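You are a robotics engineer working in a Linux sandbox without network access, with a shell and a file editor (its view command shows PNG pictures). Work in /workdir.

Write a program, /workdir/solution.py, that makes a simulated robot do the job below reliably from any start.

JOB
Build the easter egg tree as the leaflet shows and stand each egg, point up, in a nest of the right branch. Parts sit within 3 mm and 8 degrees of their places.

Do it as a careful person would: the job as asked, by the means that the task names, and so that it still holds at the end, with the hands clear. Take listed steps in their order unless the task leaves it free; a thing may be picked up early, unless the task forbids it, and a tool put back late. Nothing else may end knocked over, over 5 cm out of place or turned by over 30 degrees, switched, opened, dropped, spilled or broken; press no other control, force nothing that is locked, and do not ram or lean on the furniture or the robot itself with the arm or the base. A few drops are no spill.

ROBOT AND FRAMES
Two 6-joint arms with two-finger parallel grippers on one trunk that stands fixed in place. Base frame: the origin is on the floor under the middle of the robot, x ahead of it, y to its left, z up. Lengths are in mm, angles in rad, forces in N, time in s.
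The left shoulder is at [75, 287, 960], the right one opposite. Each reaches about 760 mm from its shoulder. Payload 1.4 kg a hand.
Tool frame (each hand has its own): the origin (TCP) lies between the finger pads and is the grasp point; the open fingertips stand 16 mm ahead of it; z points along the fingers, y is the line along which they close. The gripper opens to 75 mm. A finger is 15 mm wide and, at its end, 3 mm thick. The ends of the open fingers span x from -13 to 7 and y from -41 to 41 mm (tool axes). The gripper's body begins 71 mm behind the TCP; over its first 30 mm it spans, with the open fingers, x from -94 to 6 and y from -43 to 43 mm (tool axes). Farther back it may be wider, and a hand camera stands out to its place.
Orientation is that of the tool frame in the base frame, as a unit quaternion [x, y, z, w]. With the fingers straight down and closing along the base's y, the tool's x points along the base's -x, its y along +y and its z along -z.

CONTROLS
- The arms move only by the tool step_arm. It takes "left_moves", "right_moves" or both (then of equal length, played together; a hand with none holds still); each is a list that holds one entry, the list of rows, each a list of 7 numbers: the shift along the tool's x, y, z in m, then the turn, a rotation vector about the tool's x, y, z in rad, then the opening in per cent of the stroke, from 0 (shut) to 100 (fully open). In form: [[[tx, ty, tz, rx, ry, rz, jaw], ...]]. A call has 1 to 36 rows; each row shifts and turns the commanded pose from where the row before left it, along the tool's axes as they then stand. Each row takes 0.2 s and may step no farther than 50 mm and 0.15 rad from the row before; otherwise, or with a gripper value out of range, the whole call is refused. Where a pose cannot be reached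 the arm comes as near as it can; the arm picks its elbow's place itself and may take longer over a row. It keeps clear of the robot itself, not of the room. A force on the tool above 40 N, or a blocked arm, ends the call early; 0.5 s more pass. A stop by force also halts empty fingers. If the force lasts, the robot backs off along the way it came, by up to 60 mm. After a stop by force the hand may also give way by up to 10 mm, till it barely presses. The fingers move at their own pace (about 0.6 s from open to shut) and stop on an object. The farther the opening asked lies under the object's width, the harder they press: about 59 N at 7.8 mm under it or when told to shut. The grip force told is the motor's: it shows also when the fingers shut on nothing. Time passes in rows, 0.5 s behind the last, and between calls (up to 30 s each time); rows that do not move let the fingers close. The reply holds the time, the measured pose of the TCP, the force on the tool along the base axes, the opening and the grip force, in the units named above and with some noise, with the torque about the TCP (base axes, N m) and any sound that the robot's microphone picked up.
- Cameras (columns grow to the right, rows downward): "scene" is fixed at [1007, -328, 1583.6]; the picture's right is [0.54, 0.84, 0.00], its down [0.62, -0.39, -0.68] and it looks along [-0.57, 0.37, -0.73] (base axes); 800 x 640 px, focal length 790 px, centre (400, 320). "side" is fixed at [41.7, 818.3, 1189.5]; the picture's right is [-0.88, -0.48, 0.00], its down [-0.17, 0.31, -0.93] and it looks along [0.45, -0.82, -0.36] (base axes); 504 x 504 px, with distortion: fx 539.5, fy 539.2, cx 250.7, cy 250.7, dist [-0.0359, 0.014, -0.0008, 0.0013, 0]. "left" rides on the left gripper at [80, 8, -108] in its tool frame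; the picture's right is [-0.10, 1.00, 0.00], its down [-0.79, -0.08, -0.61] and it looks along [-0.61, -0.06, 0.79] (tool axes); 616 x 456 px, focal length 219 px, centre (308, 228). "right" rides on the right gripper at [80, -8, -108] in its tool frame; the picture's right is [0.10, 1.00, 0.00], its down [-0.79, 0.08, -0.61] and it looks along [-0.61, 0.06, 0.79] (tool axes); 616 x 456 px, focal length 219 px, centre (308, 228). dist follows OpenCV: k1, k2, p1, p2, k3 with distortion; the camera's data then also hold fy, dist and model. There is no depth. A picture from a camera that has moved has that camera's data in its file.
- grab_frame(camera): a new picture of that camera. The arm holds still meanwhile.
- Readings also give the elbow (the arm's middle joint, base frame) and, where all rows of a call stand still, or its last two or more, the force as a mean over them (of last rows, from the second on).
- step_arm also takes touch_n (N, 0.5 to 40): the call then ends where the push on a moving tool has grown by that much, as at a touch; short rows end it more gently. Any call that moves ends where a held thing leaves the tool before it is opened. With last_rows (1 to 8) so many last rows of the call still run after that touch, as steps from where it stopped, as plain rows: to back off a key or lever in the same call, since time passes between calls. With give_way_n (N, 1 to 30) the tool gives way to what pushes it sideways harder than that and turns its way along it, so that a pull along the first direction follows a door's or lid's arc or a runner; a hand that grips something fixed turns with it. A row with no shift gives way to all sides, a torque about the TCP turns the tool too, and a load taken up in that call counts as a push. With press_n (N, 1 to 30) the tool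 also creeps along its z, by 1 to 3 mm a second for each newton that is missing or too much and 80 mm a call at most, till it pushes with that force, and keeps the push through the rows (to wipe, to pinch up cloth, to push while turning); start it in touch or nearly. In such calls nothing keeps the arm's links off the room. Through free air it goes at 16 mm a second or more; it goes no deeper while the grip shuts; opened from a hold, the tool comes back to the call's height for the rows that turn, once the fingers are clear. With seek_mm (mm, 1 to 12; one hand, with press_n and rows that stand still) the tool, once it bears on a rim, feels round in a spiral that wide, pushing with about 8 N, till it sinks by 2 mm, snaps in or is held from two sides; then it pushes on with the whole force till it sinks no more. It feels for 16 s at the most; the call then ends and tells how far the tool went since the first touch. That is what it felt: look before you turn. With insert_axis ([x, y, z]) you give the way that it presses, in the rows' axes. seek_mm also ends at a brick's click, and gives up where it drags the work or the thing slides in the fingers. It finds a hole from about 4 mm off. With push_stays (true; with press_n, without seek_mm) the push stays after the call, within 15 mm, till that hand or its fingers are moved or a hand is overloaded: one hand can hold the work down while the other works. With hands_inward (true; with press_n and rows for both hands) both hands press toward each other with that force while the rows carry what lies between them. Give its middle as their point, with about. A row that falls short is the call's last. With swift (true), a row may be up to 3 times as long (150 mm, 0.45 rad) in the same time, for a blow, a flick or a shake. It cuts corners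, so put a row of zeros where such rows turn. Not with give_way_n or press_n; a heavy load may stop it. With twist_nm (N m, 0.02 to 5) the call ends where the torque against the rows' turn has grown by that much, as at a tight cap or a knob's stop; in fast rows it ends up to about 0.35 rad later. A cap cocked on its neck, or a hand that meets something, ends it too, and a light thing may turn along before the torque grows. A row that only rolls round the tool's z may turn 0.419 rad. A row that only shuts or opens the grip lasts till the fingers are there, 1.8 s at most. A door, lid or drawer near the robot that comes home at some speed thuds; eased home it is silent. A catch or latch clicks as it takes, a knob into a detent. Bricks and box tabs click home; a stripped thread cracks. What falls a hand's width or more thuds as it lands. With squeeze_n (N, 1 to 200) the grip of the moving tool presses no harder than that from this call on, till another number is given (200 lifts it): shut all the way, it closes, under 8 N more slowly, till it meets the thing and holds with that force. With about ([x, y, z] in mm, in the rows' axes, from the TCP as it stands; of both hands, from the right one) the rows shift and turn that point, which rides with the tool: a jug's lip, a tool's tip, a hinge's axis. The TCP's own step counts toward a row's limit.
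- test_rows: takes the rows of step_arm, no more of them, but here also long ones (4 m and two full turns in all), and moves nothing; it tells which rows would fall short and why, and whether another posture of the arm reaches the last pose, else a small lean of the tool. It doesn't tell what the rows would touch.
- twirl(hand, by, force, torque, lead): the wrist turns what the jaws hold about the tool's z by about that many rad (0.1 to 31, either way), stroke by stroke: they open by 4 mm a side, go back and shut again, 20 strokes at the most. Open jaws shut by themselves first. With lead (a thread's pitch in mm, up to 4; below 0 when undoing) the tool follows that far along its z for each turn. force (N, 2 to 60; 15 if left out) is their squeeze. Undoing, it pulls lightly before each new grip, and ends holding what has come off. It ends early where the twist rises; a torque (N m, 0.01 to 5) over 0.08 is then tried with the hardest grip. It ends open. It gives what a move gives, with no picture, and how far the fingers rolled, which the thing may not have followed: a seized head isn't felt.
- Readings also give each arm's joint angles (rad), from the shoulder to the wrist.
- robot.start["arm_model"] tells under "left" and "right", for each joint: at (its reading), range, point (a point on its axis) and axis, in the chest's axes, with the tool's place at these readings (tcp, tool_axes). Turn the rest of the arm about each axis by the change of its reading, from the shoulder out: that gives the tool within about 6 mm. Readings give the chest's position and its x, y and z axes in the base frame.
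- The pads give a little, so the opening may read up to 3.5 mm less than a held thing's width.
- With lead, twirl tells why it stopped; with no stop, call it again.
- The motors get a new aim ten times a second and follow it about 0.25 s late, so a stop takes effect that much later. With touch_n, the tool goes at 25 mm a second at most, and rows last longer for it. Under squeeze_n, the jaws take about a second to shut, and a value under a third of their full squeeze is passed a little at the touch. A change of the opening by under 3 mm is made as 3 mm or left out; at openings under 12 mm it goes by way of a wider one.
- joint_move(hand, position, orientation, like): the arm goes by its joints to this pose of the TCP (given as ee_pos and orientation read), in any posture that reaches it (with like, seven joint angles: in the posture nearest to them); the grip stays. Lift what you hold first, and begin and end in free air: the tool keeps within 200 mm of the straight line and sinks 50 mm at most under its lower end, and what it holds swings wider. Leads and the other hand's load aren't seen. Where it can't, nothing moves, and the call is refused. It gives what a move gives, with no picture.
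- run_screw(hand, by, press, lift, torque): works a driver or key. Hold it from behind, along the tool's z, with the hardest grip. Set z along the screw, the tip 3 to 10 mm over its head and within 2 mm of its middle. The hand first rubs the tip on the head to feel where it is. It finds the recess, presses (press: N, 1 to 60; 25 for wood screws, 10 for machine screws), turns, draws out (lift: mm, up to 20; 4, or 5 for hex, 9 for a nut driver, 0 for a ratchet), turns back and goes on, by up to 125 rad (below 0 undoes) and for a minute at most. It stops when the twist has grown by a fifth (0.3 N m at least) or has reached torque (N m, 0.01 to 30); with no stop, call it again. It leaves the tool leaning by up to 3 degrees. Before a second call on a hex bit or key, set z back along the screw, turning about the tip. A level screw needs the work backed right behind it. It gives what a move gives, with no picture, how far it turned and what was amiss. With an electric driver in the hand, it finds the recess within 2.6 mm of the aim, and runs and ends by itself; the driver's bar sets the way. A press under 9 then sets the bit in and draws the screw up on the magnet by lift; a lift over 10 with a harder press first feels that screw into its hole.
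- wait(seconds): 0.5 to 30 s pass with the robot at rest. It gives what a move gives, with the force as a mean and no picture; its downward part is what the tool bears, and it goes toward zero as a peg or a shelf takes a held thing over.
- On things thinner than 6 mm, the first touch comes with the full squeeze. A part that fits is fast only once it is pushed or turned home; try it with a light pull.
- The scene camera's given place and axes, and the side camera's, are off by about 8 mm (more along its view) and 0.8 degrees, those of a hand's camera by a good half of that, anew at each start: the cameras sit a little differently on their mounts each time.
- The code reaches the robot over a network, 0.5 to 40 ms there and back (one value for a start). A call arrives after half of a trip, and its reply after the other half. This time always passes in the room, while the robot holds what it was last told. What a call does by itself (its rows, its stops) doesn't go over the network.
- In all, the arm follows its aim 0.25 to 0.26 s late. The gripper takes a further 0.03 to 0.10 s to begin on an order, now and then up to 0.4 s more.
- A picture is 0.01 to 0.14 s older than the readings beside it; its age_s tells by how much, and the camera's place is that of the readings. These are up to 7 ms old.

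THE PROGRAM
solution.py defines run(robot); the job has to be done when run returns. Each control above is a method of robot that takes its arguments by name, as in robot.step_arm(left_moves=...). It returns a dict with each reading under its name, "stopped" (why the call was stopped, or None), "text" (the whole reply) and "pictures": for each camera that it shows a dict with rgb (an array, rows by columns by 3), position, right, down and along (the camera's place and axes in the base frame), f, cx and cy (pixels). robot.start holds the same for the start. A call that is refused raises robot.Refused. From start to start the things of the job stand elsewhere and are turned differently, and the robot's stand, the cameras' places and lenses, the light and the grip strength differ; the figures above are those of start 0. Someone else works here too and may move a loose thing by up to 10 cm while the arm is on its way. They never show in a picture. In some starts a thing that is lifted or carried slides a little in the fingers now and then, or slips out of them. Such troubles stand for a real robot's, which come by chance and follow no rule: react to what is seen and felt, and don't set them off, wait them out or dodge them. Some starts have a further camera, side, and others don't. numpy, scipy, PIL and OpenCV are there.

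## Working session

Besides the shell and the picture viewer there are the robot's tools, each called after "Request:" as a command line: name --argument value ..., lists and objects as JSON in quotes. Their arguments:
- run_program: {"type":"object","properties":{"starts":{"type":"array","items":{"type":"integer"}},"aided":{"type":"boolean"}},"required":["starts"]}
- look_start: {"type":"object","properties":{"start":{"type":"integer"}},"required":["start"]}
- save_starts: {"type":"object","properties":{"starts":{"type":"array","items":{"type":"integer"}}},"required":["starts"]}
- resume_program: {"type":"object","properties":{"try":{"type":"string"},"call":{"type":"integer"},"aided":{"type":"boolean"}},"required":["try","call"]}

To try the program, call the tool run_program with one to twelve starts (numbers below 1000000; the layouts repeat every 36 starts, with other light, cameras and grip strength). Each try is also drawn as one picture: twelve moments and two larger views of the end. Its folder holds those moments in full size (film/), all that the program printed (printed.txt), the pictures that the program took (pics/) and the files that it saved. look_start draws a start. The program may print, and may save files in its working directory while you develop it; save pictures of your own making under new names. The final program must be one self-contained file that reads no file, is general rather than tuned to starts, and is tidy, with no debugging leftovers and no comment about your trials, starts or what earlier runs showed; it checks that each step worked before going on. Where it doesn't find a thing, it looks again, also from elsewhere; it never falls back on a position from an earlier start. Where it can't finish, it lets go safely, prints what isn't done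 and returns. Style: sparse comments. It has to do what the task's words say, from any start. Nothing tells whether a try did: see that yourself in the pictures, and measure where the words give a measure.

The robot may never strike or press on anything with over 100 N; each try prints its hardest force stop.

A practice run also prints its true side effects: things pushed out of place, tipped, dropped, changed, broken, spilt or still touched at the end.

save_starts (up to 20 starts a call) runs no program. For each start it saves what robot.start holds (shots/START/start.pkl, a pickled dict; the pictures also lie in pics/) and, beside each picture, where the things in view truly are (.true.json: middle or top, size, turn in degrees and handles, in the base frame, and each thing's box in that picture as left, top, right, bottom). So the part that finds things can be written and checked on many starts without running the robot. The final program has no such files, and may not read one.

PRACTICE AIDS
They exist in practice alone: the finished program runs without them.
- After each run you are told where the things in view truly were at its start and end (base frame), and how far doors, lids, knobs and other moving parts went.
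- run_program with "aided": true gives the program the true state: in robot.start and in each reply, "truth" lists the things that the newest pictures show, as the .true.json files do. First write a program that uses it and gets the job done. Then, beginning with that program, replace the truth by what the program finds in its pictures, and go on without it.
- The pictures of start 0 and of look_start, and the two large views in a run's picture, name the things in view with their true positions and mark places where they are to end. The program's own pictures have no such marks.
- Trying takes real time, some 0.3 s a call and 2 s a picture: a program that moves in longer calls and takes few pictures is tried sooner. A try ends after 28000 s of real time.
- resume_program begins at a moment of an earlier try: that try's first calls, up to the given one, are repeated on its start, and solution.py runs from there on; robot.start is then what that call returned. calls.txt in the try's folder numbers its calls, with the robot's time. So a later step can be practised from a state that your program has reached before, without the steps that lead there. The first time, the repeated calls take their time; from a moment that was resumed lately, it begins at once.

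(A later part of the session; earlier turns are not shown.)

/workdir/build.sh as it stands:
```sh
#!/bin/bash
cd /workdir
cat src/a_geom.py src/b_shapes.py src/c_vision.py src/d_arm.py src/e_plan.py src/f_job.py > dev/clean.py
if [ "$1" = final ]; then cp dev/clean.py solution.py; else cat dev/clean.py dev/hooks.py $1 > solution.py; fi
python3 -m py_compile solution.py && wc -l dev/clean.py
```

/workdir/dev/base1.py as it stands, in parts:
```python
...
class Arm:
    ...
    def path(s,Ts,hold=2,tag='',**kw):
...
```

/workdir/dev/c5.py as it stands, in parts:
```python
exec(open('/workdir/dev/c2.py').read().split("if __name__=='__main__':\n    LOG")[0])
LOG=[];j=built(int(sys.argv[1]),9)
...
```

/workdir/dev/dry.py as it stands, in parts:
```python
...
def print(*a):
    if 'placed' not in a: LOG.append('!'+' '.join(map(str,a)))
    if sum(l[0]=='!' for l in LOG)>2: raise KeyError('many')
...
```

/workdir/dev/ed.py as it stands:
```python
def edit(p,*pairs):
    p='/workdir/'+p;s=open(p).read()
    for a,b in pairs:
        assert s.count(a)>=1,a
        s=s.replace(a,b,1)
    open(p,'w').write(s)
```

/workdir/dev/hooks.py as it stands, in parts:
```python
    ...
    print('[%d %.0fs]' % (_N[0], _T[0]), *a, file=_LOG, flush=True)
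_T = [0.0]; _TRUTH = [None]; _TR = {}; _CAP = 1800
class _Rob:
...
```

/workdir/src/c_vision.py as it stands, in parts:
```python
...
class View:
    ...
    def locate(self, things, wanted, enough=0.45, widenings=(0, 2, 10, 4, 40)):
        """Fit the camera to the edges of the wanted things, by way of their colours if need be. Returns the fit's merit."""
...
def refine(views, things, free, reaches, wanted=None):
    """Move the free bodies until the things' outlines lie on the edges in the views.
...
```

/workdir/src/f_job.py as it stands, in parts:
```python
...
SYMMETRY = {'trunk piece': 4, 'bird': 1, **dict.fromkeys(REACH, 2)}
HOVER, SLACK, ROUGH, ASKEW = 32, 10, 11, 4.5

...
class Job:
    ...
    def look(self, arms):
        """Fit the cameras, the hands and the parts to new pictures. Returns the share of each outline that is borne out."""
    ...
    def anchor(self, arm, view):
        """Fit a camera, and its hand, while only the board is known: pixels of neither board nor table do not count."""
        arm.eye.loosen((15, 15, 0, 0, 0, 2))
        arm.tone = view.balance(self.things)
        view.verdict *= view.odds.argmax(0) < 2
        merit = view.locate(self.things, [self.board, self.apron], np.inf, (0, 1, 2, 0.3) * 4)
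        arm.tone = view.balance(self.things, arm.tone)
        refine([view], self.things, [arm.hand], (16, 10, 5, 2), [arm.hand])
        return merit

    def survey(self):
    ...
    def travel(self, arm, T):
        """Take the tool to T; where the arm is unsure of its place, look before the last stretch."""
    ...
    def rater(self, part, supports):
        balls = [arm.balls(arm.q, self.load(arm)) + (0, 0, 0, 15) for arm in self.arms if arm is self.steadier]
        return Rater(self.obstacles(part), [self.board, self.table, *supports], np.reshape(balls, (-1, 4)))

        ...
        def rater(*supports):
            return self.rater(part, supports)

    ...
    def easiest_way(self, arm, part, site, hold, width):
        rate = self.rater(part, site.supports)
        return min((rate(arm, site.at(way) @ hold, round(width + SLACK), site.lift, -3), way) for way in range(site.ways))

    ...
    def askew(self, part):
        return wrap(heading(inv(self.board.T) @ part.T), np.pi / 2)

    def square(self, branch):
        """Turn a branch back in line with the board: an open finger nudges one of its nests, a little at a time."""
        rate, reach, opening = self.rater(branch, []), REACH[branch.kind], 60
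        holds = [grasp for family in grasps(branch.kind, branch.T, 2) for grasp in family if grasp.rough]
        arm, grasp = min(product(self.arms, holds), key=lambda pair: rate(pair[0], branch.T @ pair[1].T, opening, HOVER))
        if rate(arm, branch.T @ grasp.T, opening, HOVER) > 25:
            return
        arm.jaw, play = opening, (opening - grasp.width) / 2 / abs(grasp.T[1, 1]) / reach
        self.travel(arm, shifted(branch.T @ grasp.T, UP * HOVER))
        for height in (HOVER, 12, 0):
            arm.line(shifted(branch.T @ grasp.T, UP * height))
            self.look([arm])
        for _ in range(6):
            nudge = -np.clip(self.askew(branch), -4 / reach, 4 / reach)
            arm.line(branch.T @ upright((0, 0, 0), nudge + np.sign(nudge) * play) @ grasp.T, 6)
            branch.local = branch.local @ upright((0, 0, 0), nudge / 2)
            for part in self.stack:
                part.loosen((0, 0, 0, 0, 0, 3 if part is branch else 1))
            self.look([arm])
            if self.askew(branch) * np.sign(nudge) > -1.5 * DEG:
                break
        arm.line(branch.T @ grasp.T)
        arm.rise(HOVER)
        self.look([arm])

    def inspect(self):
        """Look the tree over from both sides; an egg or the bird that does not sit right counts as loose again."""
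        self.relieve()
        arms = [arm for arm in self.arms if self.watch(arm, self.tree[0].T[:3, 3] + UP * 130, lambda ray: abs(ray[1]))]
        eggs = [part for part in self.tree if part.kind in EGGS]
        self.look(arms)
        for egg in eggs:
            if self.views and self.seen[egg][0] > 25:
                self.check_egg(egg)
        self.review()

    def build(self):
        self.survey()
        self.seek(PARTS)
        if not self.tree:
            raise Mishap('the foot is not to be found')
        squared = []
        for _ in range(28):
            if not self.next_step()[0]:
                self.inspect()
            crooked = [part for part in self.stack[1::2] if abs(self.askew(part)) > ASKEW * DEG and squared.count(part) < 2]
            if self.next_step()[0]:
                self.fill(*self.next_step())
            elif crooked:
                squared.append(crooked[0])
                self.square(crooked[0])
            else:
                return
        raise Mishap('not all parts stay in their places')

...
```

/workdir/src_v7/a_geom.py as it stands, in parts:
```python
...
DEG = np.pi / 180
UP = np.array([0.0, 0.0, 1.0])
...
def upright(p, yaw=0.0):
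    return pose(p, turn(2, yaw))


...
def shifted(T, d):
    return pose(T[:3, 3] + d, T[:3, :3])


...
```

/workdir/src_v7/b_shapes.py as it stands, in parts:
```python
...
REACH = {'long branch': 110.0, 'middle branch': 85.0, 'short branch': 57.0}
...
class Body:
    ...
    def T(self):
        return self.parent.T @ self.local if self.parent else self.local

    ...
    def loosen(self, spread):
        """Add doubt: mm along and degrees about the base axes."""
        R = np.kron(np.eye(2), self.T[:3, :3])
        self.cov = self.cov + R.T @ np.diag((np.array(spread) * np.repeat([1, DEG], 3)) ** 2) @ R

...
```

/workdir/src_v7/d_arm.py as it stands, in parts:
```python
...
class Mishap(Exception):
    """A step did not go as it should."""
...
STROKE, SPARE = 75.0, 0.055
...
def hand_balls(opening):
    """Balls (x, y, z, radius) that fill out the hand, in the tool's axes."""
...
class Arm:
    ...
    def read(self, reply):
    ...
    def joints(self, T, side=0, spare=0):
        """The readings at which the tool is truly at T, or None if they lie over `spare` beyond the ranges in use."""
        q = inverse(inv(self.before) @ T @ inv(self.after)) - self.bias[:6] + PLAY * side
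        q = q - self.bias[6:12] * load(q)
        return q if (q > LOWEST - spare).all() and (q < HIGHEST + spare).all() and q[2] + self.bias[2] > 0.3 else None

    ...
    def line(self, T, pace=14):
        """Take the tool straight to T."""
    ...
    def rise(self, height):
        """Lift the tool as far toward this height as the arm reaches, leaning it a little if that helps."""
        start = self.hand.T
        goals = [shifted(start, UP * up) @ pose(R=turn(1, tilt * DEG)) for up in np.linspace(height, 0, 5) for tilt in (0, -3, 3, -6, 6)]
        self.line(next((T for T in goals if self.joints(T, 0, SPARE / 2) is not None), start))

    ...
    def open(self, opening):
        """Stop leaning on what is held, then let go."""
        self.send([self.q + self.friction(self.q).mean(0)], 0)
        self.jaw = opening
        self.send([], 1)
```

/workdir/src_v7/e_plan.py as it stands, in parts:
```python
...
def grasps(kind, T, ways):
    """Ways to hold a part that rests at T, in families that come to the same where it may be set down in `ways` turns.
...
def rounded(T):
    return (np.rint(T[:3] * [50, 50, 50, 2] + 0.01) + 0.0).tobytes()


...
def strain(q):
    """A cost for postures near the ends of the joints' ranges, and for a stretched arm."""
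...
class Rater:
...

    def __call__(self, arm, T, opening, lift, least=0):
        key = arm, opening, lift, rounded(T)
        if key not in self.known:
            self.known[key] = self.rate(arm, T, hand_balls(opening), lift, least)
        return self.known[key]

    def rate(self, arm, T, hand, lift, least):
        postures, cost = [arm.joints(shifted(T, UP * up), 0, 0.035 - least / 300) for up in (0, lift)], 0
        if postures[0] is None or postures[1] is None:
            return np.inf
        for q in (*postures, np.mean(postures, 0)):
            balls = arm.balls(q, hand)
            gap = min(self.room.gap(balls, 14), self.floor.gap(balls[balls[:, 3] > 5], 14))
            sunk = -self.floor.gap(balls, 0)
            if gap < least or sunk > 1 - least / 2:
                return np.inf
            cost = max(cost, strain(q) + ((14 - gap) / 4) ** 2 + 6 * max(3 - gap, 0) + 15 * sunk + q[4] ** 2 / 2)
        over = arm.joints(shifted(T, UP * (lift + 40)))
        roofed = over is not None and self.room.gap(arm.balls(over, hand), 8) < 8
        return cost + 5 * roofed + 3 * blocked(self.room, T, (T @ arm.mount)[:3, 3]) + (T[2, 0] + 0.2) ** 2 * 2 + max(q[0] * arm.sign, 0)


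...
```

```bash
cd /workdir; export OMP_NUM_THREADS=1; cat > /tmp/e.py <<'E'
import sys;sys.path.insert(0,'/workdir/dev')
from ed import edit
edit('src/e_plan.py',('''    def __call__(self, arm, T, opening, lift, least=0):
        key = arm, opening, lift, rounded(T)
        if key not in self.known:
            self.known[key] = self.rate(arm, T, hand_balls(opening), lift, least)
        return self.known[key]

    def rate(self, arm, T, hand, lift, least):
        postures, cost = [arm.joints(shifted(T, UP * up), 0, 0.035 - least / 300) for up in (0, lift)], 0
''','''    def __call__(self, arm, T, opening, lift, lenience=0):
        key = arm, opening, lift, rounded(T)
        if key not in self.known:
            self.known[key] = self.rate(arm, T, hand_balls(opening), lift, lenience)
        return self.known[key]

    def rate(self, arm, T, hand, lift, lenience):
        postures, cost = [arm.joints(shifted(T, UP * up), 0, 0.035 + 0.01 * lenience) for up in (0, lift)], 0
'''),('''            if gap < least or sunk > 1 - least / 2:
''','''            if gap < -3.5 - 2.5 * lenience or sunk > 1 + 1.5 * lenience:
'''))
edit('src/f_job.py',('round(width + SLACK), site.lift, -3)','round(width + SLACK), site.lift, 1)'),
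('HOVER, SLACK, ROUGH, ASKEW = 32, 10, 11, 4.5','HOVER, SLACK, ROUGH, ASKEW = 32, 10, 8, 4.5'),
('''        for _ in range(6):
            nudge = -np.clip(self.askew(branch), -4 / reach, 4 / reach)
            arm.line(branch.T @ upright((0, 0, 0), nudge + np.sign(nudge) * play) @ grasp.T, 6)
''','''        for _ in range(9):
            nudge, was = -np.clip(self.askew(branch), -4 / reach, 4 / reach), self.askew(branch)
            arm.line(branch.T @ upright((0, 0, 0), nudge + np.sign(nudge) * play) @ grasp.T, 6)
'''),('''            if self.askew(branch) * np.sign(nudge) > -1.5 * DEG:
                break
''','''            if self.askew(branch) * np.sign(nudge) > -1.5 * DEG:
                break
            play += 1.0 / reach * ((self.askew(branch) - was) / nudge < 0.3)
'''),('''                squared.append(crooked[0])
                self.square(crooked[0])
''','''                squared.append(crooked[0])
                self.attempt(self.square, crooked[0])
'''))
E
python3 /tmp/e.py; grep -n "SQUARED\|INSPECT\|>>" runs/017_*/log.txt | cut -c1-200; grep -n -B45 "SQUARED" runs/017_start182/log.txt | tail -48 | cut -c1-170
```

```text
runs/017_start174/log.txt:183:[123 192s] >> the trunk piece does not go on to the peg
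runs/017_start174/log.txt:340:[217 310s] >> the trunk piece does not go on to the peg
runs/017_start174/log.txt:890:[638 1057s] >> the left arm cannot reach
runs/017_start174/log.txt:1109:[779 1342s] INSPECT [ 0.2 -0.6 -0.5  1.4  0.9 -0.   0.7] tp [-0.1 -0.1  0.2] lean 0.1 hd 0.4; lb [ 0.2 -0.  -0.1] lean 0.1 hd -0.2; tp [-0.  -0.1 -0.1] lean 0.2 hd -0.5;
runs/017_start174/log.txt:1121:[788 1361s] >> Not done: the left arm cannot reach. Not on the tree: 
runs/017_start182/log.txt:674:[536 947s] INSPECT [-0.1 -1.1  0.4 -0.9 -0.  -0.9 -2.7] tp [-0.2  0.   0.4] lean 0.1 hd 0.1; lb [-0.1  0.6  0.1] lean 0.1 hd 0.2; tp [-0.1 -0.1 -0.1] lean 0.0 hd 0.6; mb 
runs/017_start182/log.txt:690:[548 973s] SQUARED long branch from 4.9 to [-1.1 -0.  -4.  -4.8 -3.8 -5.2 -6.9]
runs/017_start182/log.txt:714:[570 999s] SQUARED short branch from -12.2 to [-0.8 -5.6 -2.3 -2.2 -1.7 -2.2  3.9]
runs/017_start182/log.txt:729:[574 1006s] INSPECT [-0.8 -5.5 -2.4 -2.4 -1.7  4.9  4. ] tp [-0.2 -0.1  0.4] lean 0.0 hd -0.5; lb [-0.   0.6  0.1] lean 0.0 hd -3.5; tp [-0.4  0.1  0.1] lean 0.1 hd -1.5;
runs/017_start182/log.txt:752:[596 1036s] SQUARED long branch from -5.5 to [-1.9 -3.3 -0.1 -0.3  0.6  7.3  6.4]
runs/017_start182/log.txt:765:[600 1042s] INSPECT [-1.9 -3.4 -0.1 -0.2  0.5  7.   5.7] tp [-0.3  0.2  0.6] lean 0.1 hd -1.6; lb [0.1 0.7 0.5] lean 0.0 hd -0.2; tp [-0.4  0.2  0.3] lean 0.1 hd 1.9; mb 
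runs/017_start182/log.txt:778:[612 1062s] SQUARED short branch from 7.0 to [-1.9 -3.3 -0.  -0.2 -0.2  1.  -1.6]
runs/017_start182/log.txt:793:[616 1073s] INSPECT [-1.8 -3.1  0.1 -0.2 -0.1  1.2 -1.2] tp [-0.1 -0.1  0.1] lean 0.1 hd -1.5; lb [ 0.   0.6 -0.2] lean 0.1 hd -0.1; tp [-0.2 -0.  -0.3] lean 0.0 hd 1.9; 
runs/017_start186/log.txt:283:[190 279s] >> the trunk piece does not go on to the peg
runs/017_start186/log.txt:871:[654 1062s] >> the blue egg does not go down into the nest
runs/017_start186/log.txt:1082:[804 1346s] INSPECT [ 1.8  0.9 -1.9 -0.2  0.2 -1.   0.4] tp [-0.2 -0.4  0.5] lean 0.0 hd 1.8; lb [-0.2 -0.1 -0.1] lean 0.0 hd 0.2; tp [ 0.   0.2 -0.1] lean 0.1 hd -1.9; 
runs/017_start186/log.txt:1098:[818 1371s] SQUARED long branch from 6.9 to [ 1.1  0.8 -8.  -6.6 -5.3 -5.7 -4.3]
runs/017_start186/log.txt:1118:[836 1392s] SQUARED short branch from -12.7 to [ 2.4 -2.7 -4.1 -1.3 -1.  -1.4  7.1]
runs/017_start186/log.txt:1135:[840 1398s] INSPECT [ 2.3 -2.8 -4.  -1.2 -1.   5.6  6.9] tp [-0.2  0.   0.5] lean 0.0 hd 2.3; lb [-0.  -0.  -0.2] lean 0.0 hd -4.0; tp [-0.2  0.3 -0.1] lean 0.1 hd -4.7;
runs/017_start186/log.txt:1148:[852 1423s] SQUARED short branch from 5.6 to [ 2.3 -2.8 -4.1 -1.4 -2.3 -2.3 -0.6]
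runs/017_start186/log.txt:1163:[856 1434s] INSPECT [ 2.4 -2.7 -4.  -1.3 -2.1 -2.1 -0.4] tp [-0.  -0.1  0.6] lean 0.0 hd 2.4; lb [-0.2 -0.1 -0.3] lean 0.0 hd -4.0; tp [-0.1  0.1 -0.3] lean 0.1 hd -4.7;
runs/017_start187/log.txt:786:[594 1050s] INSPECT [1.4 3.7 3.5 3.4 1.7 1.6 3.6] tp [-0.  -0.5  0.3] lean 0.0 hd 1.6; lb [ 0.1  0.1 -0.3] lean 0.0 hd 2.8; tp [-0.2  0.1 -0.1] lean 0.1 hd 1.0; mb [-0.  
runs/017_start187/log.txt:811:[614 1082s] SQUARED long branch from 9.7 to [ 0.8  0.9 -4.5 -3.7 -5.5 -5.8 -3.8]
runs/017_start187/log.txt:835:[636 1108s] SQUARED short branch from -12.8 to [ 1.8 -3.2 -2.6 -2.  -4.  -1.9  5.6]
runs/017_start187/log.txt:850:[640 1118s] INSPECT [ 1.9 -3.1 -2.6 -2.1 -4.2  4.8  5.1] tp [ 0.  -0.4  0.4] lean 0.0 hd 2.2; lb [ 0.1  0.2 -0.4] lean 0.0 hd -4.5; tp [-0.1  0.1 -0.2] lean 0.0 hd -5.7; 
runs/017_start187/log.txt:873:[662 1151s] SQUARED short branch from 4.8 to [ 1.9 -3.1 -2.6 -2.  -2.   3.9  3.7]
runs/017_start187/log.txt:888:[666 1157s] INSPECT [ 2.  -3.  -2.5 -2.1 -2.1  3.7  3.2] tp [-0.1 -0.4  0.4] lean 0.0 hd 2.2; lb [ 0.2  0.2 -0.3] lean 0.0 hd -4.5; tp [-0.1  0.3 -0.2] lean 0.0 hd -5.7; 
731-[576 1016s]   line l err [2.9 2.7 0.2] F [-1.3  0.6  0.4]
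732-[577 1016s] look#178 l 1.0mm 0.2deg m0.63  0.4s
733-[578 1018s]   line l err [ 1.9  1.6 -0.4] F [-1.5  0.1 -0.9]
734-[579 1018s] look#179 l 0.2mm 0.1deg m0.67  0.5s
735-[580 1020s]   line l err [ 0.7  1.2 -0.1] F [-2.4 -0.2  0.1]
736-[581 1020s] look#180 l 0.4mm 0.1deg m0.63  0.6s
737-[582 1022s]   line l err [ 0.7  1.9 -2.4] F [ 0.3 -1.  -2.2]
738-[583 1022s] look#181 l 0.7mm 0.1deg m0.69  0.5s
739-[584 1024s]   line l err [ 1.2  2.4 -1.8] F [ 0.9  1.3 -1.8]
740-[585 1024s] look#182 l 0.1mm 0.0deg m0.65  0.5s
741-[586 1026s]   line l err [ 1.8  2.4 -2.1] F [ 0.9 -1.   0. ]
742-[587 1026s] look#183 l 0.2mm 0.0deg m0.61  0.5s
743-[588 1028s]   line l err [ 1.9  1.9 -2.1] F [ 0.4  0.  -1.6]
744-[589 1028s] look#184 l 0.1mm 0.0deg m0.60  0.5s
745-[590 1030s]   line l err [ 2.2  2.2 -2.1] F [ 0.5 -0.2 -1.1]
746-[591 1030s] look#185 l 0.2mm 0.1deg m0.65  0.5s
747-[592 1032s]   line l err [ 1.   3.1 -2.9] F [-1.   0.  -1.9]
748-[593 1032s] look#186 l 0.2mm 0.1deg m0.74  0.5s
749-[594 1034s]   line l err [ 1.9 -1.4  1.3] F [-1.  -0.6 -0.6]
750-[595 1036s]   line l err [ 0.6  0.  -1.8] F [ 0.1  0.  -1.1]
751-[596 1036s] look#187 l 0.6mm 0.1deg m0.68  0.5s
752:[596 1036s] SQUARED long branch from -5.5 to [-1.9 -3.3 -0.1 -0.3  0.6  7.3  6.4]
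753-[597 1040s] watch 0.7s left True eye-target [-199.2  215.3   76.7]
754-[598 1042s] watch 0.4s right True eye-target [-117.9 -218.4   65.2]
755-[600 1042s] look#188 l 1.0mm 0.1deg m0.62 r 1.2mm 0.3deg m0.55  1.0s
756-[600 1042s]   paint red egg z 9.7 share 0.91 slant 1 lean 1
757-[600 1042s]   tilt red egg share 0.87 q 1.22 [ 0.4  0.1 -0. ] lean 0.4 hd -0.1 1.6s
758-[600 1042s]   paint red egg z 10.4 share 0.97 slant 0 lean 1
759-[600 1042s]   tilt red egg share 0.98 q 1.53 [ 0.  -1.1  0.2] lean 0.8 hd 0.1 0.8s
760-[600 1042s]   paint blue egg z 10.3 share 0.90 slant 2 lean 1
761-[600 1042s]   tilt blue egg share 0.87 q 1.35 [ 0.7 -0.4  0.4] lean 1.0 hd 0.1 1.3s
762-[600 1042s]   paint yellow egg z 10.2 share 0.90 slant 2 lean 2
763-[600 1042s]   tilt yellow egg share 0.88 q 1.12 [-0.1  0.1  0.4] lean 0.4 hd 0.1 1.2s
764-[600 1042s] search 0.0s missing [] 
765-[600 1042s] INSPECT [-1.9 -3.4 -0.1 -0.2  0.5  7.   5.7] tp [-0.3  0.2  0.6] lean 0.1 hd -1.6; lb [0.1 0.7 0.5] lean 0.0 hd -0.2; tp [-0.4  0.2  0.3] lean 0.1 hd 1.9;
766-[601 1051s] travel 0.2s left err [-0.   0.5  0.4]
767-[602 1053s]   line l err [-1.3 -0.7  1.8] F [-2.5  0.5 -1.5]
768-[603 1053s] look#189 l 2.5mm 0.2deg m0.68  0.5s
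769-[604 1055s]   line l err [-0.8 -2.5  2.3] F [-2.8  0.5 -0.8]
770-[605 1055s] look#190 l 0.4mm 0.0deg m0.71 ye:16/44 0.5s
771-[606 1057s]   line l err [ 0.9 -2.3  2.1] F [-2.9  0.1 -1.3]
772-[607 1057s] look#191 l 0.4mm 0.1deg m0.70  0.5s
773-[608 1059s]   line l err [ 0.1 -2.2  1.3] F [-0.5 -0.1 -0.9]
774-[609 1059s] look#192 l 0.4mm 0.0deg m0.65  0.5s
775-[610 1060s]   line l err [-0.1 -0.5 -5.7] F [ 6.1 -2.1  1.2]
776-[611 1062s]   line l err [-0.5  0.6 -5.1] F [-0.4  0.4 -0.7]
777-[612 1062s] look#193 l 0.5mm 0.2deg m0.69  0.5s
778:[612 1062s] SQUARED short branch from 7.0 to [-1.9 -3.3 -0.  -0.2 -0.2  1.  -1.6]
```

```bash
cd /workdir; export OMP_NUM_THREADS=1; python3 - <<'E'
s=open('/workdir/src/f_job.py').read()
a=s.index('    def square(self, branch):');b=s.index('    def inspect(self):')
s=s[:a]+'''    def square(self, branch):
        """Turn a branch back in line with the board: an open finger nudges one of its nests, a little at a time."""
        rate, reach, opening = self.rater(branch, []), REACH[branch.kind], 60
        beyond = branch.T @ upright((0, 0, 0), -self.askew(branch) - np.sign(self.askew(branch)) * 10 / reach)
        holds = [grasp for family in grasps(branch.kind, branch.T, 2) for grasp in family if grasp.rough]
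        cost, arm, grasp = min(((rate(arm, branch.T @ grasp.T, opening, HOVER) + strain(arm.joints(beyond @ grasp.T, 0, SPARE)) / 4, arm, grasp)
                                for arm, grasp in product(self.arms, holds)), key=lambda option: option[0])
        if cost > 30:
            raise Mishap(f'no finger gets at the {branch.kind}')
        arm.jaw, play = opening, (opening - grasp.width) / 2 / abs(grasp.T[1, 1]) / reach
        self.travel(arm, shifted(branch.T @ grasp.T, UP * HOVER))
        for height in (HOVER, 12, 0):
            arm.line(shifted(branch.T @ grasp.T, UP * height))
            self.look([arm])
        try:
            for _ in range(9):
                was = self.askew(branch)
                nudge = -np.clip(was, -4 / reach, 4 / reach)
                arm.line(branch.T @ upright((0, 0, 0), nudge + np.sign(nudge) * play) @ grasp.T, 6)
                branch.local = branch.local @ upright((0, 0, 0), nudge / 2)
                for part in self.stack:
                    part.loosen((0, 0, 0, 0, 0, 3 if part is branch else 1))
                self.look([arm])
                if self.askew(branch) * np.sign(was) < 1.5 * DEG:
                    break
                play += ((self.askew(branch) - was) / nudge < 0.3) / reach
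        finally:
            arm.line(branch.T @ grasp.T)
            arm.rise(HOVER)
        self.look([arm])

'''+s[b:]
s=s.replace('''                self.attempt(self.square, crooked[0])
''','''                try:
                    self.square(crooked[0])
                except Mishap as trouble:
                    print(trouble)
''')
s=s.replace('''        merit = view.locate(self.things, [self.board, self.apron], np.inf, (0, 1, 2, 0.3) * 4)
''','''        view.locate(self.things, [self.board, self.apron], np.inf, (0, 1, 2, 0.3) * 4)
''').replace('''        refine([view], self.things, [arm.hand], (16, 10, 5, 2), [arm.hand])
        return merit
''','''        refine([view], self.things, [arm.hand], (16, 10, 5, 2), [arm.hand])
''')
open('/workdir/src/f_job.py','w').write(s)
E
./build.sh; (DX=-15 SQ=1 timeout 570 python3 dev/dry.py 18 > /tmp/o1 2>&1 &  DX=-25 timeout 570 python3 dev/dry.py 20 > /tmp/o2 2>&1; wait); cat /tmp/o1 /tmp/o2
```

```text
2192 dev/clean.py
18: picks 18 sim 628s pics 259 cpu 285s | PAIR | blue r c41* t-20 | blue l c37 t-70 | watch True 384 | PAIR | sq13 | sq21 | sq14
20: picks 18 sim 579s pics 240 cpu 260s | watch True 345 | PAIR | blue r c52* t-20 | blue l c49 t-75 | watch True 318 | PAIR
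```

```bash
cd /workdir; sed -i 's/_CAP = 1800/_CAP = 2100/' dev/hooks.py; ./build.sh; cp -r src src_v8
```

```text
2192 dev/clean.py
```

Request:
run_program --starts '[219,221,226,238,240,242,245,248,234,236,229,230]' --aided true

```text
start 219: the program ran to its end; ended at 929 s after 516 calls; force stops 0; side effects: none; picture: runs/018_start219/film.png
truly, at the start (base frame, mm): trunk piece middle [390.0, -15.0, 783.0], turned -90.0 degrees; long branch middle [570.0, 335.0, 760.0], turned -90.0 degrees; red easter egg middle [570.0, -65.0, 779.0], turned -90.0 degrees; red easter egg middle [490.0, -65.0, 779.0], turned -90.0 degrees; trunk piece middle [343.0, 17.0, 783.0], turned -84.0 degrees; middle branch middle [490.0, 335.0, 760.0], turned -90.0 degrees; blue easter egg middle [570.0, -140.0, 779.0], turned -90.0 degrees; blue easter egg middle [490.0, -140.0, 779.0], turned -90.0 degrees; trunk piece middle [390.0, -139.0, 783.0], turned -90.0 degrees; short branch middle [410.0, 335.0, 760.0], turned -90.0 degrees; yellow easter egg middle [570.0, -215.0, 779.0], turned -90.0 degrees; yellow easter egg middle [490.0, -215.0, 779.0], turned -90.0 degrees; wooden bird middle [390.0, -210.0, 782.0], turned -90.0 degrees; pale work board middle [470.0, 110.0, 750.0], turned -90.0 degrees; egg tree foot middle [490.0, 110.0, 773.0], turned -90.0 degrees
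truly, at the end (base frame, mm): trunk piece middle [490.0, 110.0, 809.0], turned -91.0 degrees; long branch middle [490.0, 110.0, 820.0], turned -91.0 degrees; red easter egg middle [488.0, 0.0, 845.0], turned -41.0 degrees; red easter egg middle [493.0, 220.0, 845.0], turned 148.0 degrees; trunk piece middle [489.0, 110.0, 855.0], turned -91.0 degrees; middle branch middle [489.0, 110.0, 866.0], turned 179.0 degrees; blue easter egg middle [405.0, 112.0, 891.0], turned -103.0 degrees; blue easter egg middle [574.0, 106.0, 891.0], turned -122.0 degrees; trunk piece middle [489.0, 110.0, 901.0], turned -91.0 degrees; short branch middle [489.0, 110.0, 912.0], turned 89.0 degrees; yellow easter egg middle [488.0, 54.0, 937.0], turned -76.0 degrees; yellow easter egg middle [489.0, 168.0, 937.0], turned -82.0 degrees; wooden bird middle [489.0, 110.0, 945.0], turned -91.0 degrees

start 221: the program ran to its end; ended at 1480 s after 805 calls; force stops 1, the hardest at 40 N; side effects: none; picture: runs/018_start221/film.png
truly, at the start (base frame, mm): trunk piece middle [335.0, -36.0, 783.0], turned -164.0 degrees; long branch middle [570.0, 235.0, 760.0], turned -90.0 degrees; red easter egg middle [570.0, -165.0, 779.0], turned -90.0 degrees; red easter egg middle [490.0, -165.0, 779.0], turned -90.0 degrees; trunk piece middle [339.0, -84.0, 783.0], turned -22.0 degrees; middle branch middle [490.0, 235.0, 760.0], turned -90.0 degrees; blue easter egg middle [570.0, -240.0, 779.0], turned -90.0 degrees; blue easter egg middle [490.0, -240.0, 779.0], turned -90.0 degrees; trunk piece middle [390.0, -239.0, 783.0], turned -90.0 degrees; short branch middle [352.0, 229.0, 760.0], turned -65.0 degrees; yellow easter egg middle [570.0, -315.0,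 779.0], turned -90.0 degrees; yellow easter egg middle [490.0, -315.0, 779.0], turned -90.0 degrees; wooden bird middle [390.0, -310.0, 782.0], turned -90.0 degrees; pale work board middle [470.0, 10.0, 750.0], turned -90.0 degrees; egg tree foot middle [490.0, 10.0, 773.0], turned -90.0 degrees
truly, at the end (base frame, mm): trunk piece middle [492.0, 11.0, 809.0], turned -87.0 degrees; long branch middle [492.0, 11.0, 820.0], turned -86.0 degrees; red easter egg middle [501.0, -98.0, 845.0], turned -85.0 degrees; red easter egg middle [485.0, 120.0, 845.0], turned -134.0 degrees; trunk piece middle [492.0, 11.0, 855.0], turned 3.0 degrees; middle branch middle [492.0, 11.0, 866.0], turned 1.0 degrees; blue easter egg middle [408.0, 10.0, 891.0], turned -105.0 degrees; blue easter egg middle [577.0, 12.0, 891.0], turned -132.0 degrees; trunk piece middle [492.0, 11.0, 901.0], turned -89.0 degrees; short branch middle [492.0, 11.0, 912.0], turned -89.0 degrees; yellow easter egg middle [491.0, -46.0, 937.0], turned -60.0 degrees; yellow easter egg middle [491.0, 69.0, 937.0], turned -110.0 degrees; wooden bird middle [492.0, 11.0, 945.0], turned -89.0 degrees
the red egg does not go down into the nest
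the red egg does not go down into the nest
the right arm stopped: stopped in row 4 (right hand): the force on the tool passed its limit at 40 N (the readings are from after the stop); the commanded pose is now the measured one
the red egg does not go down into the nest
the red egg does not go down into the nest
the red egg is turned otherwise than it seemed
the red egg is turned otherwise than it seemed

start 226: the program ran to its end; ended at 1188 s after 721 calls; force stops 0; side effects: none; picture: runs/018_start226/film.png
truly, at the start (base frame, mm): trunk piece middle [340.0, -65.0, 783.0], turned -90.0 degrees; long branch middle [520.0, 285.0, 760.0], turned -90.0 degrees; red easter egg middle [520.0, -115.0, 779.0], turned -90.0 degrees; red easter egg middle [440.0, -115.0, 779.0], turned -90.0 degrees; trunk piece middle [340.0, -127.0, 783.0], turned -90.0 degrees; middle branch middle [440.0, 285.0, 760.0], turned -90.0 degrees; blue easter egg middle [520.0, -190.0, 779.0], turned -90.0 degrees; blue easter egg middle [440.0, -190.0, 779.0], turned -90.0 degrees; trunk piece middle [283.0, 14.0, 783.0], turned -159.0 degrees; short branch middle [330.0, 274.0, 760.0], turned -84.0 degrees; yellow easter egg middle [520.0, -265.0, 779.0], turned -90.0 degrees; yellow easter egg middle [440.0, -265.0, 779.0], turned -90.0 degrees; wooden bird middle [340.0, -260.0, 782.0], turned -90.0 degrees; egg tree foot middle [440.0, 60.0, 773.0], turned -90.0 degrees; pale work board middle [420.0, 60.0, 750.0], turned -90.0 degrees; egg tree leaflet middle [736.0, 137.0, 873.0], turned -96.0 degrees
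truly, at the end (base frame, mm): trunk piece middle [439.0, 60.0, 809.0], turned -90.0 degrees; long branch middle [440.0, 60.0, 820.0], turned 91.0 degrees; red easter egg middle [443.0, -51.0, 845.0], turned -83.0 degrees; red easter egg middle [440.0, 168.0, 845.0], turned 154.0 degrees; trunk piece middle [439.0, 59.0, 901.0], turned -90.0 degrees; middle branch middle [439.0, 60.0, 866.0], turned 180.0 degrees; blue easter egg middle [354.0, 60.0, 891.0], turned -107.0 degrees; blue easter egg middle [523.0, 59.0, 891.0], turned -125.0 degrees; trunk piece middle [439.0, 60.0, 855.0], turned 180.0 degrees; short branch middle [439.0, 59.0, 912.0], turned -91.0 degrees; yellow easter egg middle [439.0, 1.0, 937.0], turned -57.0 degrees; yellow easter egg middle [438.0, 116.0, 937.0], turned -73.0 degrees; wooden bird middle [439.0, 59.0, 945.0], turned -90.0 degrees
the trunk piece does not go on to the peg

start 238: the program ran to its end; ended at 972 s after 532 calls; force stops 0; side effects: none; picture: runs/018_start238/film.png
truly, at the start (base frame, mm): trunk piece middle [349.0, 3.0, 783.0], turned -67.0 degrees; long branch middle [570.0, 285.0, 760.0], turned -90.0 degrees; red easter egg middle [570.0, -115.0, 779.0], turned -90.0 degrees; red easter egg middle [490.0, -115.0, 779.0], turned -90.0 degrees; trunk piece middle [390.0, -127.0, 783.0], turned -90.0 degrees; middle branch middle [490.0, 285.0, 760.0], turned -90.0 degrees; blue easter egg middle [570.0, -190.0, 779.0], turned -90.0 degrees; blue easter egg middle [490.0, -190.0, 779.0], turned -90.0 degrees; trunk piece middle [390.0, -189.0, 783.0], turned -90.0 degrees; short branch middle [387.0, 286.0, 760.0], turned 116.0 degrees; yellow easter egg middle [570.0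, -265.0, 779.0], turned -90.0 degrees; yellow easter egg middle [490.0, -265.0, 779.0], turned -90.0 degrees; wooden bird middle [390.0, -260.0, 782.0], turned -90.0 degrees; egg tree foot middle [490.0, 60.0, 773.0], turned -90.0 degrees; pale work board middle [470.0, 60.0, 750.0], turned -90.0 degrees
truly, at the end (base frame, mm): trunk piece middle [490.0, 60.0, 809.0], turned -90.0 degrees; long branch middle [490.0, 60.0, 820.0], turned 90.0 degrees; red easter egg middle [492.0, -51.0, 845.0], turned -76.0 degrees; red easter egg middle [491.0, 170.0, 845.0], turned -159.0 degrees; trunk piece middle [490.0, 60.0, 855.0], turned -91.0 degrees; middle branch middle [490.0, 60.0, 866.0], turned 0.0 degrees; blue easter egg middle [405.0, 61.0, 891.0], turned -107.0 degrees; blue easter egg middle [574.0, 60.0, 891.0], turned -121.0 degrees; trunk piece middle [490.0, 60.0, 901.0], turned -1.0 degrees; short branch middle [489.0, 60.0, 912.0], turned 88.0 degrees; yellow easter egg middle [488.0, 2.0, 937.0], turned -76.0 degrees; yellow easter egg middle [491.0, 118.0, 937.0], turned -124.0 degrees; wooden bird middle [490.0, 60.0, 945.0], turned -91.0 degrees

start 240: the program ran to its end; ended at 1023 s after 544 calls; force stops 0; side effects: none; picture: runs/018_start240/film.png
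truly, at the start (base frame, mm): trunk piece middle [308.0, -412.0, 753.0], turned -172.0 degrees; long branch middle [570.0, 235.0, 760.0], turned -90.0 degrees; red easter egg middle [570.0, -165.0, 779.0], turned -90.0 degrees; red easter egg middle [490.0, -165.0, 779.0], turned -90.0 degrees; trunk piece middle [358.0, -42.0, 783.0], turned 95.0 degrees; middle branch middle [490.0, 235.0, 760.0], turned -90.0 degrees; blue easter egg middle [570.0, -240.0, 779.0], turned -90.0 degrees; blue easter egg middle [490.0, -240.0, 779.0], turned -90.0 degrees; trunk piece middle [390.0, -239.0, 783.0], turned -90.0 degrees; short branch middle [410.0, 235.0, 760.0], turned -90.0 degrees; yellow easter egg middle [570.0, -315.0, 779.0], turned -90.0 degrees; yellow easter egg middle [490.0, -315.0, 779.0], turned -90.0 degrees; wooden bird middle [390.0, -310.0, 782.0], turned -90.0 degrees; pale work board middle [470.0, 10.0, 750.0], turned -90.0 degrees; egg tree foot middle [490.0, 10.0, 773.0], turned -90.0 degrees
truly, at the end (base frame, mm): trunk piece middle [490.0, 10.0, 901.0], turned -89.0 degrees; long branch middle [491.0, 10.0, 820.0], turned -88.0 degrees; red easter egg middle [493.0, -102.0, 845.0], turned -54.0 degrees; red easter egg middle [489.0, 119.0, 845.0], turned -134.0 degrees; trunk piece middle [490.0, 10.0, 809.0], turned 91.0 degrees; middle branch middle [490.0, 10.0, 866.0], turned 0.0 degrees; blue easter egg middle [405.0, 11.0, 891.0], turned -116.0 degrees; blue easter egg middle [575.0, 8.0, 891.0], turned -100.0 degrees; trunk piece middle [490.0, 10.0, 855.0], turned -89.0 degrees; short branch middle [490.0, 10.0, 912.0], turned -92.0 degrees; yellow easter egg middle [488.0, -47.0, 937.0], turned -41.0 degrees; yellow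 easter egg middle [493.0, 67.0, 937.0], turned -108.0 degrees; wooden bird middle [490.0, 9.0, 945.0], turned -89.0 degrees

start 242: the program ran to its end; ended at 919 s after 493 calls; force stops 0; side effects: none; picture: runs/018_start242/film.png
truly, at the start (base frame, mm): trunk piece middle [273.0, -4.0, 783.0], turned -176.0 degrees; long branch middle [470.0, 285.0, 760.0], turned -90.0 degrees; red easter egg middle [470.0, -115.0, 779.0], turned -90.0 degrees; red easter egg middle [390.0, -115.0, 779.0], turned -90.0 degrees; trunk piece middle [290.0, -127.0, 783.0], turned -90.0 degrees; middle branch middle [390.0, 285.0, 760.0], turned -90.0 degrees; blue easter egg middle [470.0, -190.0, 779.0], turned -90.0 degrees; blue easter egg middle [390.0, -190.0, 779.0], turned -90.0 degrees; trunk piece middle [290.0, -189.0, 783.0], turned -90.0 degrees; short branch middle [310.0, 285.0, 760.0], turned -90.0 degrees; yellow easter egg middle [470.0, -265.0, 779.0], turned -90.0 degrees; yellow easter egg middle [390.0, -265.0, 779.0], turned -90.0 degrees; wooden bird middle [290.0, -260.0, 782.0], turned -90.0 degrees; egg tree foot middle [390.0, 60.0, 773.0], turned -90.0 degrees; pale work board middle [370.0, 60.0, 750.0], turned -90.0 degrees
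truly, at the end (base frame, mm): trunk piece middle [390.0, 60.0, 809.0], turned -90.0 degrees; long branch middle [391.0, 60.0, 820.0], turned 90.0 degrees; red easter egg middle [392.0, -50.0, 845.0], turned -71.0 degrees; red easter egg middle [392.0, 170.0, 845.0], turned 126.0 degrees; trunk piece middle [390.0, 60.0, 855.0], turned -90.0 degrees; middle branch middle [390.0, 60.0, 866.0], turned -178.0 degrees; blue easter egg middle [305.0, 57.0, 891.0], turned -117.0 degrees; blue easter egg middle [477.0, 62.0, 891.0], turned -133.0 degrees; trunk piece middle [390.0, 60.0, 901.0], turned -89.0 degrees; short branch middle [389.0, 59.0, 912.0], turned -89.0 degrees; yellow easter egg middle [389.0, 1.0, 937.0], turned -44.0 degrees; yellow easter egg middle [389.0, 117.0, 937.0], turned -67.0 degrees; wooden bird middle [390.0, 60.0, 945.0], turned -88.0 degrees

start 245: the program ran to its end; ended at 996 s after 525 calls; force stops 0; side effects: none; picture: runs/018_start245/film.png
truly, at the start (base frame, mm): trunk piece middle [359.0, -133.0, 783.0], turned -71.0 degrees; long branch middle [570.0, 185.0, 760.0], turned -90.0 degrees; red easter egg middle [570.0, -215.0, 779.0], turned -90.0 degrees; red easter egg middle [490.0, -215.0, 779.0], turned -90.0 degrees; trunk piece middle [539.0, -135.0, 783.0], turned -134.0 degrees; middle branch middle [490.0, 185.0, 760.0], turned -90.0 degrees; blue easter egg middle [570.0, -290.0, 779.0], turned -90.0 degrees; blue easter egg middle [490.0, -290.0, 779.0], turned -90.0 degrees; trunk piece middle [390.0, -289.0, 783.0], turned -90.0 degrees; short branch middle [376.0, 188.0, 760.0], turned 130.0 degrees; yellow easter egg middle [570.0, -365.0, 779.0], turned -90.0 degrees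; yellow easter egg middle [490.0, -365.0, 779.0], turned -90.0 degrees; wooden bird middle [390.0, -360.0, 782.0], turned -90.0 degrees; pale work board middle [470.0, -40.0, 750.0], turned -90.0 degrees; egg tree foot middle [490.0, -40.0, 773.0], turned -90.0 degrees
truly, at the end (base frame, mm): trunk piece middle [490.0, -40.0, 855.0], turned -90.0 degrees; long branch middle [490.0, -40.0, 820.0], turned -89.0 degrees; red easter egg middle [493.0, -152.0, 845.0], turned -57.0 degrees; red easter egg middle [489.0, 70.0, 845.0], turned -167.0 degrees; trunk piece middle [490.0, -40.0, 809.0], turned -90.0 degrees; middle branch middle [489.0, -40.0, 866.0], turned 1.0 degrees; blue easter egg middle [405.0, -40.0, 891.0], turned -111.0 degrees; blue easter egg middle [576.0, -40.0, 891.0], turned -159.0 degrees; trunk piece middle [489.0, -40.0, 901.0], turned -90.0 degrees; short branch middle [489.0, -41.0, 912.0], turned 90.0 degrees; yellow easter egg middle [491.0, -98.0, 937.0], turned -59.0 degrees; yellow easter egg middle [490.0, 17.0, 937.0], turned -104.0 degrees; wooden bird middle [489.0, -41.0, 945.0], turned -90.0 degrees
the trunk piece is not where it was

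start 248: the program ran to its end; ended at 904 s after 515 calls; force stops 0; side effects: none; picture: runs/018_start248/film.png
truly, at the start (base frame, mm): trunk piece middle [294.0, 81.0, 783.0], turned 155.0 degrees; long branch middle [520.0, 385.0, 760.0], turned -90.0 degrees; red easter egg middle [520.0, -15.0, 779.0], turned -90.0 degrees; red easter egg middle [440.0, -15.0, 779.0], turned -90.0 degrees; trunk piece middle [340.0, -27.0, 783.0], turned -90.0 degrees; middle branch middle [440.0, 385.0, 760.0], turned -90.0 degrees; blue easter egg middle [520.0, -90.0, 779.0], turned -90.0 degrees; blue easter egg middle [440.0, -90.0, 779.0], turned -90.0 degrees; trunk piece middle [340.0, -89.0, 783.0], turned -90.0 degrees; short branch middle [360.0, 385.0, 760.0], turned -90.0 degrees; yellow easter egg middle [520.0, -165.0, 779.0], turned -90.0 degrees; yellow easter egg middle [440.0, -165.0, 779.0], turned -90.0 degrees; wooden bird middle [340.0, -160.0, 782.0], turned -90.0 degrees; egg tree foot middle [440.0, 160.0, 773.0], turned -90.0 degrees; pale work board middle [420.0, 160.0, 750.0], turned -90.0 degrees; egg tree leaflet middle [744.0, 233.0, 873.0], turned -98.0 degrees
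truly, at the end (base frame, mm): trunk piece middle [440.0, 160.0, 809.0], turned -180.0 degrees; long branch middle [441.0, 160.0, 820.0], turned 90.0 degrees; red easter egg middle [440.0, 50.0, 845.0], turned -58.0 degrees; red easter egg middle [441.0, 269.0, 845.0], turned 83.0 degrees; trunk piece middle [440.0, 161.0, 855.0], turned -90.0 degrees; middle branch middle [440.0, 161.0, 866.0], turned 177.0 degrees; blue easter egg middle [355.0, 165.0, 891.0], turned -107.0 degrees; blue easter egg middle [525.0, 157.0, 891.0], turned 160.0 degrees; trunk piece middle [440.0, 161.0, 901.0], turned -88.0 degrees; short branch middle [441.0, 161.0, 912.0], turned 92.0 degrees; yellow easter egg middle [444.0, 104.0, 937.0], turned -73.0 degrees; yellow easter egg middle [439.0, 217.0, 937.0], turned -56.0 degrees; wooden bird middle [440.0, 160.0, 945.0], turned -89.0 degrees; egg tree foot middle [440.0, 160.0, 773.0], turned -90.0 degrees; pale work board middle [420.0, 160.0, 750.0], turned -90.0 degrees

start 234: the program ran to its end; ended at 1085 s after 568 calls; force stops 0; side effects: none; picture: runs/018_start234/film.png
truly, at the start (base frame, mm): trunk piece middle [420.0, 14.0, 783.0], turned -14.0 degrees; long branch middle [620.0, 335.0, 760.0], turned -90.0 degrees; red easter egg middle [620.0, -65.0, 779.0], turned -90.0 degrees; red easter egg middle [540.0, -65.0, 779.0], turned -90.0 degrees; trunk piece middle [440.0, -77.0, 783.0], turned -90.0 degrees; middle branch middle [540.0, 335.0, 760.0], turned -90.0 degrees; blue easter egg middle [620.0, -140.0, 779.0], turned -90.0 degrees; blue easter egg middle [540.0, -140.0, 779.0], turned -90.0 degrees; trunk piece middle [440.0, -139.0, 783.0], turned -90.0 degrees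; short branch middle [416.0, 326.0, 760.0], turned -145.0 degrees; yellow easter egg middle [620.0, -215.0, 779.0], turned -90.0 degrees; yellow easter egg middle [540.0, -215.0, 779.0], turned -90.0 degrees; wooden bird middle [440.0, -210.0, 782.0], turned -90.0 degrees; pale work board middle [520.0, 110.0, 750.0], turned -90.0 degrees; egg tree foot middle [540.0, 110.0, 773.0], turned -90.0 degrees
truly, at the end (base frame, mm): trunk piece middle [540.0, 110.0, 809.0], turned 0.0 degrees; long branch middle [539.0, 110.0, 820.0], turned -91.0 degrees; red easter egg middle [537.0, 0.0, 845.0], turned -35.0 degrees; red easter egg middle [540.0, 221.0, 845.0], turned -163.0 degrees; trunk piece middle [540.0, 110.0, 855.0], turned -88.0 degrees; middle branch middle [539.0, 109.0, 866.0], turned 3.0 degrees; blue easter egg middle [454.0, 105.0, 891.0], turned -52.0 degrees; blue easter egg middle [626.0, 113.0, 891.0], turned 175.0 degrees; trunk piece middle [539.0, 109.0, 901.0], turned -88.0 degrees; short branch middle [540.0, 109.0, 912.0], turned 92.0 degrees; yellow easter egg middle [542.0, 51.0, 937.0], turned -79.0 degrees; yellow easter egg middle [538.0, 165.0, 937.0], turned -71.0 degrees; wooden bird middle [540.0, 109.0, 945.0], turned -88.0 degrees
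truly, parts that move: brown mailer right front ear turns from 90 (shut) to 0 (open) degrees: -0 at the start, -0 to -0 on the way, -0 at the end; brown mailer right outer wall turns from 90 (shut) to 0 (open) degrees: 0 at the start, 0 to 0 on the way, 0 at the end; brown mailer right wall top turns from 90 (shut) to 0 (open) degrees: 0 at the start, 0 to 0 on the way, 0 at the end

start 236: the program ran to its end; ended at 1102 s after 553 calls; force stops 0; side effects: none; picture: runs/018_start236/film.png
truly, at the start (base frame, mm): trunk piece middle [400.0, 11.0, 783.0], turned 85.0 degrees; long branch middle [620.0, 335.0, 760.0], turned -90.0 degrees; red easter egg middle [620.0, -65.0, 779.0], turned -90.0 degrees; red easter egg middle [540.0, -65.0, 779.0], turned -90.0 degrees; trunk piece middle [440.0, -77.0, 783.0], turned -90.0 degrees; middle branch middle [540.0, 335.0, 760.0], turned -90.0 degrees; blue easter egg middle [620.0, -140.0, 779.0], turned -90.0 degrees; blue easter egg middle [540.0, -140.0, 779.0], turned -90.0 degrees; trunk piece middle [501.0, -310.0, 754.0], turned -177.0 degrees; short branch middle [431.0, 333.0, 760.0], turned 133.0 degrees; yellow easter egg middle [620.0, -215.0, 779.0], turned -90.0 degrees; yellow easter egg middle [540.0, -215.0, 779.0], turned -90.0 degrees; wooden bird middle [440.0, -210.0, 782.0], turned -90.0 degrees; pale work board middle [520.0, 110.0, 750.0], turned -90.0 degrees; egg tree foot middle [540.0, 110.0, 773.0], turned -90.0 degrees
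truly, at the end (base frame, mm): trunk piece middle [540.0, 110.0, 809.0], turned 90.0 degrees; long branch middle [540.0, 110.0, 820.0], turned -90.0 degrees; red easter egg middle [539.0, -3.0, 845.0], turned -64.0 degrees; red easter egg middle [542.0, 219.0, 845.0], turned -171.0 degrees; trunk piece middle [539.0, 110.0, 855.0], turned -90.0 degrees; middle branch middle [539.0, 110.0, 866.0], turned 0.0 degrees; blue easter egg middle [454.0, 110.0, 891.0], turned -55.0 degrees; blue easter egg middle [624.0, 109.0, 891.0], turned 171.0 degrees; trunk piece middle [539.0, 110.0, 901.0], turned 0.0 degrees; short branch middle [539.0, 110.0, 912.0], turned 89.0 degrees; yellow easter egg middle [538.0, 52.0, 937.0], turned -65.0 degrees; yellow easter egg middle [539.0, 166.0, 937.0], turned -76.0 degrees; wooden bird middle [539.0, 110.0, 945.0], turned -90.0 degrees
truly, parts that move: brown mailer left outer wall turns from 90 (shut) to 0 (open) degrees: 0 at the start, 0 to 0 on the way, 0 at the end

start 229: the program ran to its end; ended at 1013 s after 583 calls; force stops 0; side effects: none; picture: runs/018_start229/film.png
truly, at the start (base frame, mm): trunk piece middle [285.0, -38.0, 783.0], turned -52.0 degrees; long branch middle [520.0, 235.0, 760.0], turned -90.0 degrees; red easter egg middle [520.0, -165.0, 779.0], turned -90.0 degrees; red easter egg middle [440.0, -165.0, 779.0], turned -90.0 degrees; trunk piece middle [359.0, -421.0, 753.0], turned -173.0 degrees; middle branch middle [440.0, 235.0, 760.0], turned -90.0 degrees; blue easter egg middle [520.0, -240.0, 779.0], turned -90.0 degrees; blue easter egg middle [440.0, -240.0, 779.0], turned -90.0 degrees; trunk piece middle [467.0, -410.0, 754.0], turned -180.0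 degrees; short branch middle [360.0, 235.0, 760.0], turned -90.0 degrees; yellow easter egg middle [520.0, -315.0, 779.0], turned -90.0 degrees; yellow easter egg middle [440.0, -315.0, 779.0], turned -90.0 degrees; wooden bird middle [340.0, -310.0, 782.0], turned -90.0 degrees; egg tree foot middle [440.0, 10.0, 773.0], turned -90.0 degrees; pale work board middle [420.0, 10.0, 750.0], turned -90.0 degrees
truly, at the end (base frame, mm): trunk piece middle [440.0, 10.0, 809.0], turned -91.0 degrees; long branch middle [440.0, 11.0, 820.0], turned 89.0 degrees; red easter egg middle [441.0, -99.0, 845.0], turned -79.0 degrees; red easter egg middle [442.0, 120.0, 845.0], turned -126.0 degrees; trunk piece middle [439.0, 10.0, 901.0], turned -1.0 degrees; middle branch middle [439.0, 10.0, 866.0], turned 0.0 degrees; blue easter egg middle [354.0, 10.0, 891.0], turned -106.0 degrees; blue easter egg middle [525.0, 10.0, 891.0], turned -131.0 degrees; trunk piece middle [440.0, 10.0, 855.0], turned -1.0 degrees; short branch middle [439.0, 10.0, 912.0], turned -92.0 degrees; yellow easter egg middle [437.0, -47.0, 937.0], turned -36.0 degrees; yellow easter egg middle [440.0, 67.0, 937.0], turned -106.0 degrees; wooden bird middle [439.0, 10.0, 945.0], turned -91.0 degrees

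start 230: the program ran to its end; ended at 1047 s after 548 calls; force stops 0; side effects: none; picture: runs/018_start230/film.png
truly, at the start (base frame, mm): trunk piece middle [417.0, -101.0, 783.0], turned -25.0 degrees; long branch middle [620.0, 185.0, 760.0], turned -90.0 degrees; red easter egg middle [620.0, -215.0, 779.0], turned -90.0 degrees; red easter egg middle [540.0, -215.0, 779.0], turned -90.0 degrees; trunk piece middle [440.0, -227.0, 783.0], turned -90.0 degrees; middle branch middle [540.0, 185.0, 760.0], turned -90.0 degrees; blue easter egg middle [620.0, -290.0, 779.0], turned -90.0 degrees; blue easter egg middle [540.0, -290.0, 779.0], turned -90.0 degrees; trunk piece middle [583.0, -130.0, 783.0], turned 161.0 degrees; short branch middle [460.0, 185.0, 760.0], turned -90.0 degrees; yellow easter egg middle [620.0, -365.0, 779.0], turned -90.0 degrees; yellow easter egg middle [540.0, -365.0, 779.0], turned -90.0 degrees; wooden bird middle [440.0, -360.0, 782.0], turned -90.0 degrees; pale work board middle [520.0, -40.0, 750.0], turned -90.0 degrees; egg tree foot middle [540.0, -40.0, 773.0], turned -90.0 degrees
truly, at the end (base frame, mm): trunk piece middle [539.0, -40.0, 855.0], turned 1.0 degrees; long branch middle [540.0, -40.0, 820.0], turned -90.0 degrees; red easter egg middle [541.0, -152.0, 845.0], turned -28.0 degrees; red easter egg middle [540.0, 71.0, 845.0], turned -136.0 degrees; trunk piece middle [539.0, -40.0, 901.0], turned -87.0 degrees; middle branch middle [539.0, -40.0, 866.0], turned 3.0 degrees; blue easter egg middle [456.0, -45.0, 891.0], turned -74.0 degrees; blue easter egg middle [622.0, -37.0, 891.0], turned -159.0 degrees; trunk piece middle [540.0, -40.0, 809.0], turned -180.0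 degrees; short branch middle [539.0, -41.0, 912.0], turned -86.0 degrees; yellow easter egg middle [543.0, -99.0, 937.0], turned -76.0 degrees; yellow easter egg middle [536.0, 17.0, 937.0], turned -96.0 degrees; wooden bird middle [539.0, -41.0, 945.0], turned -87.0 degrees
truly, parts that move: brown mailer left outer wall turns from 90 (shut) to 0 (open) degrees: 0 at the start, 0 to 0 on the way, 0 at the end
the left arm cannot reach
```

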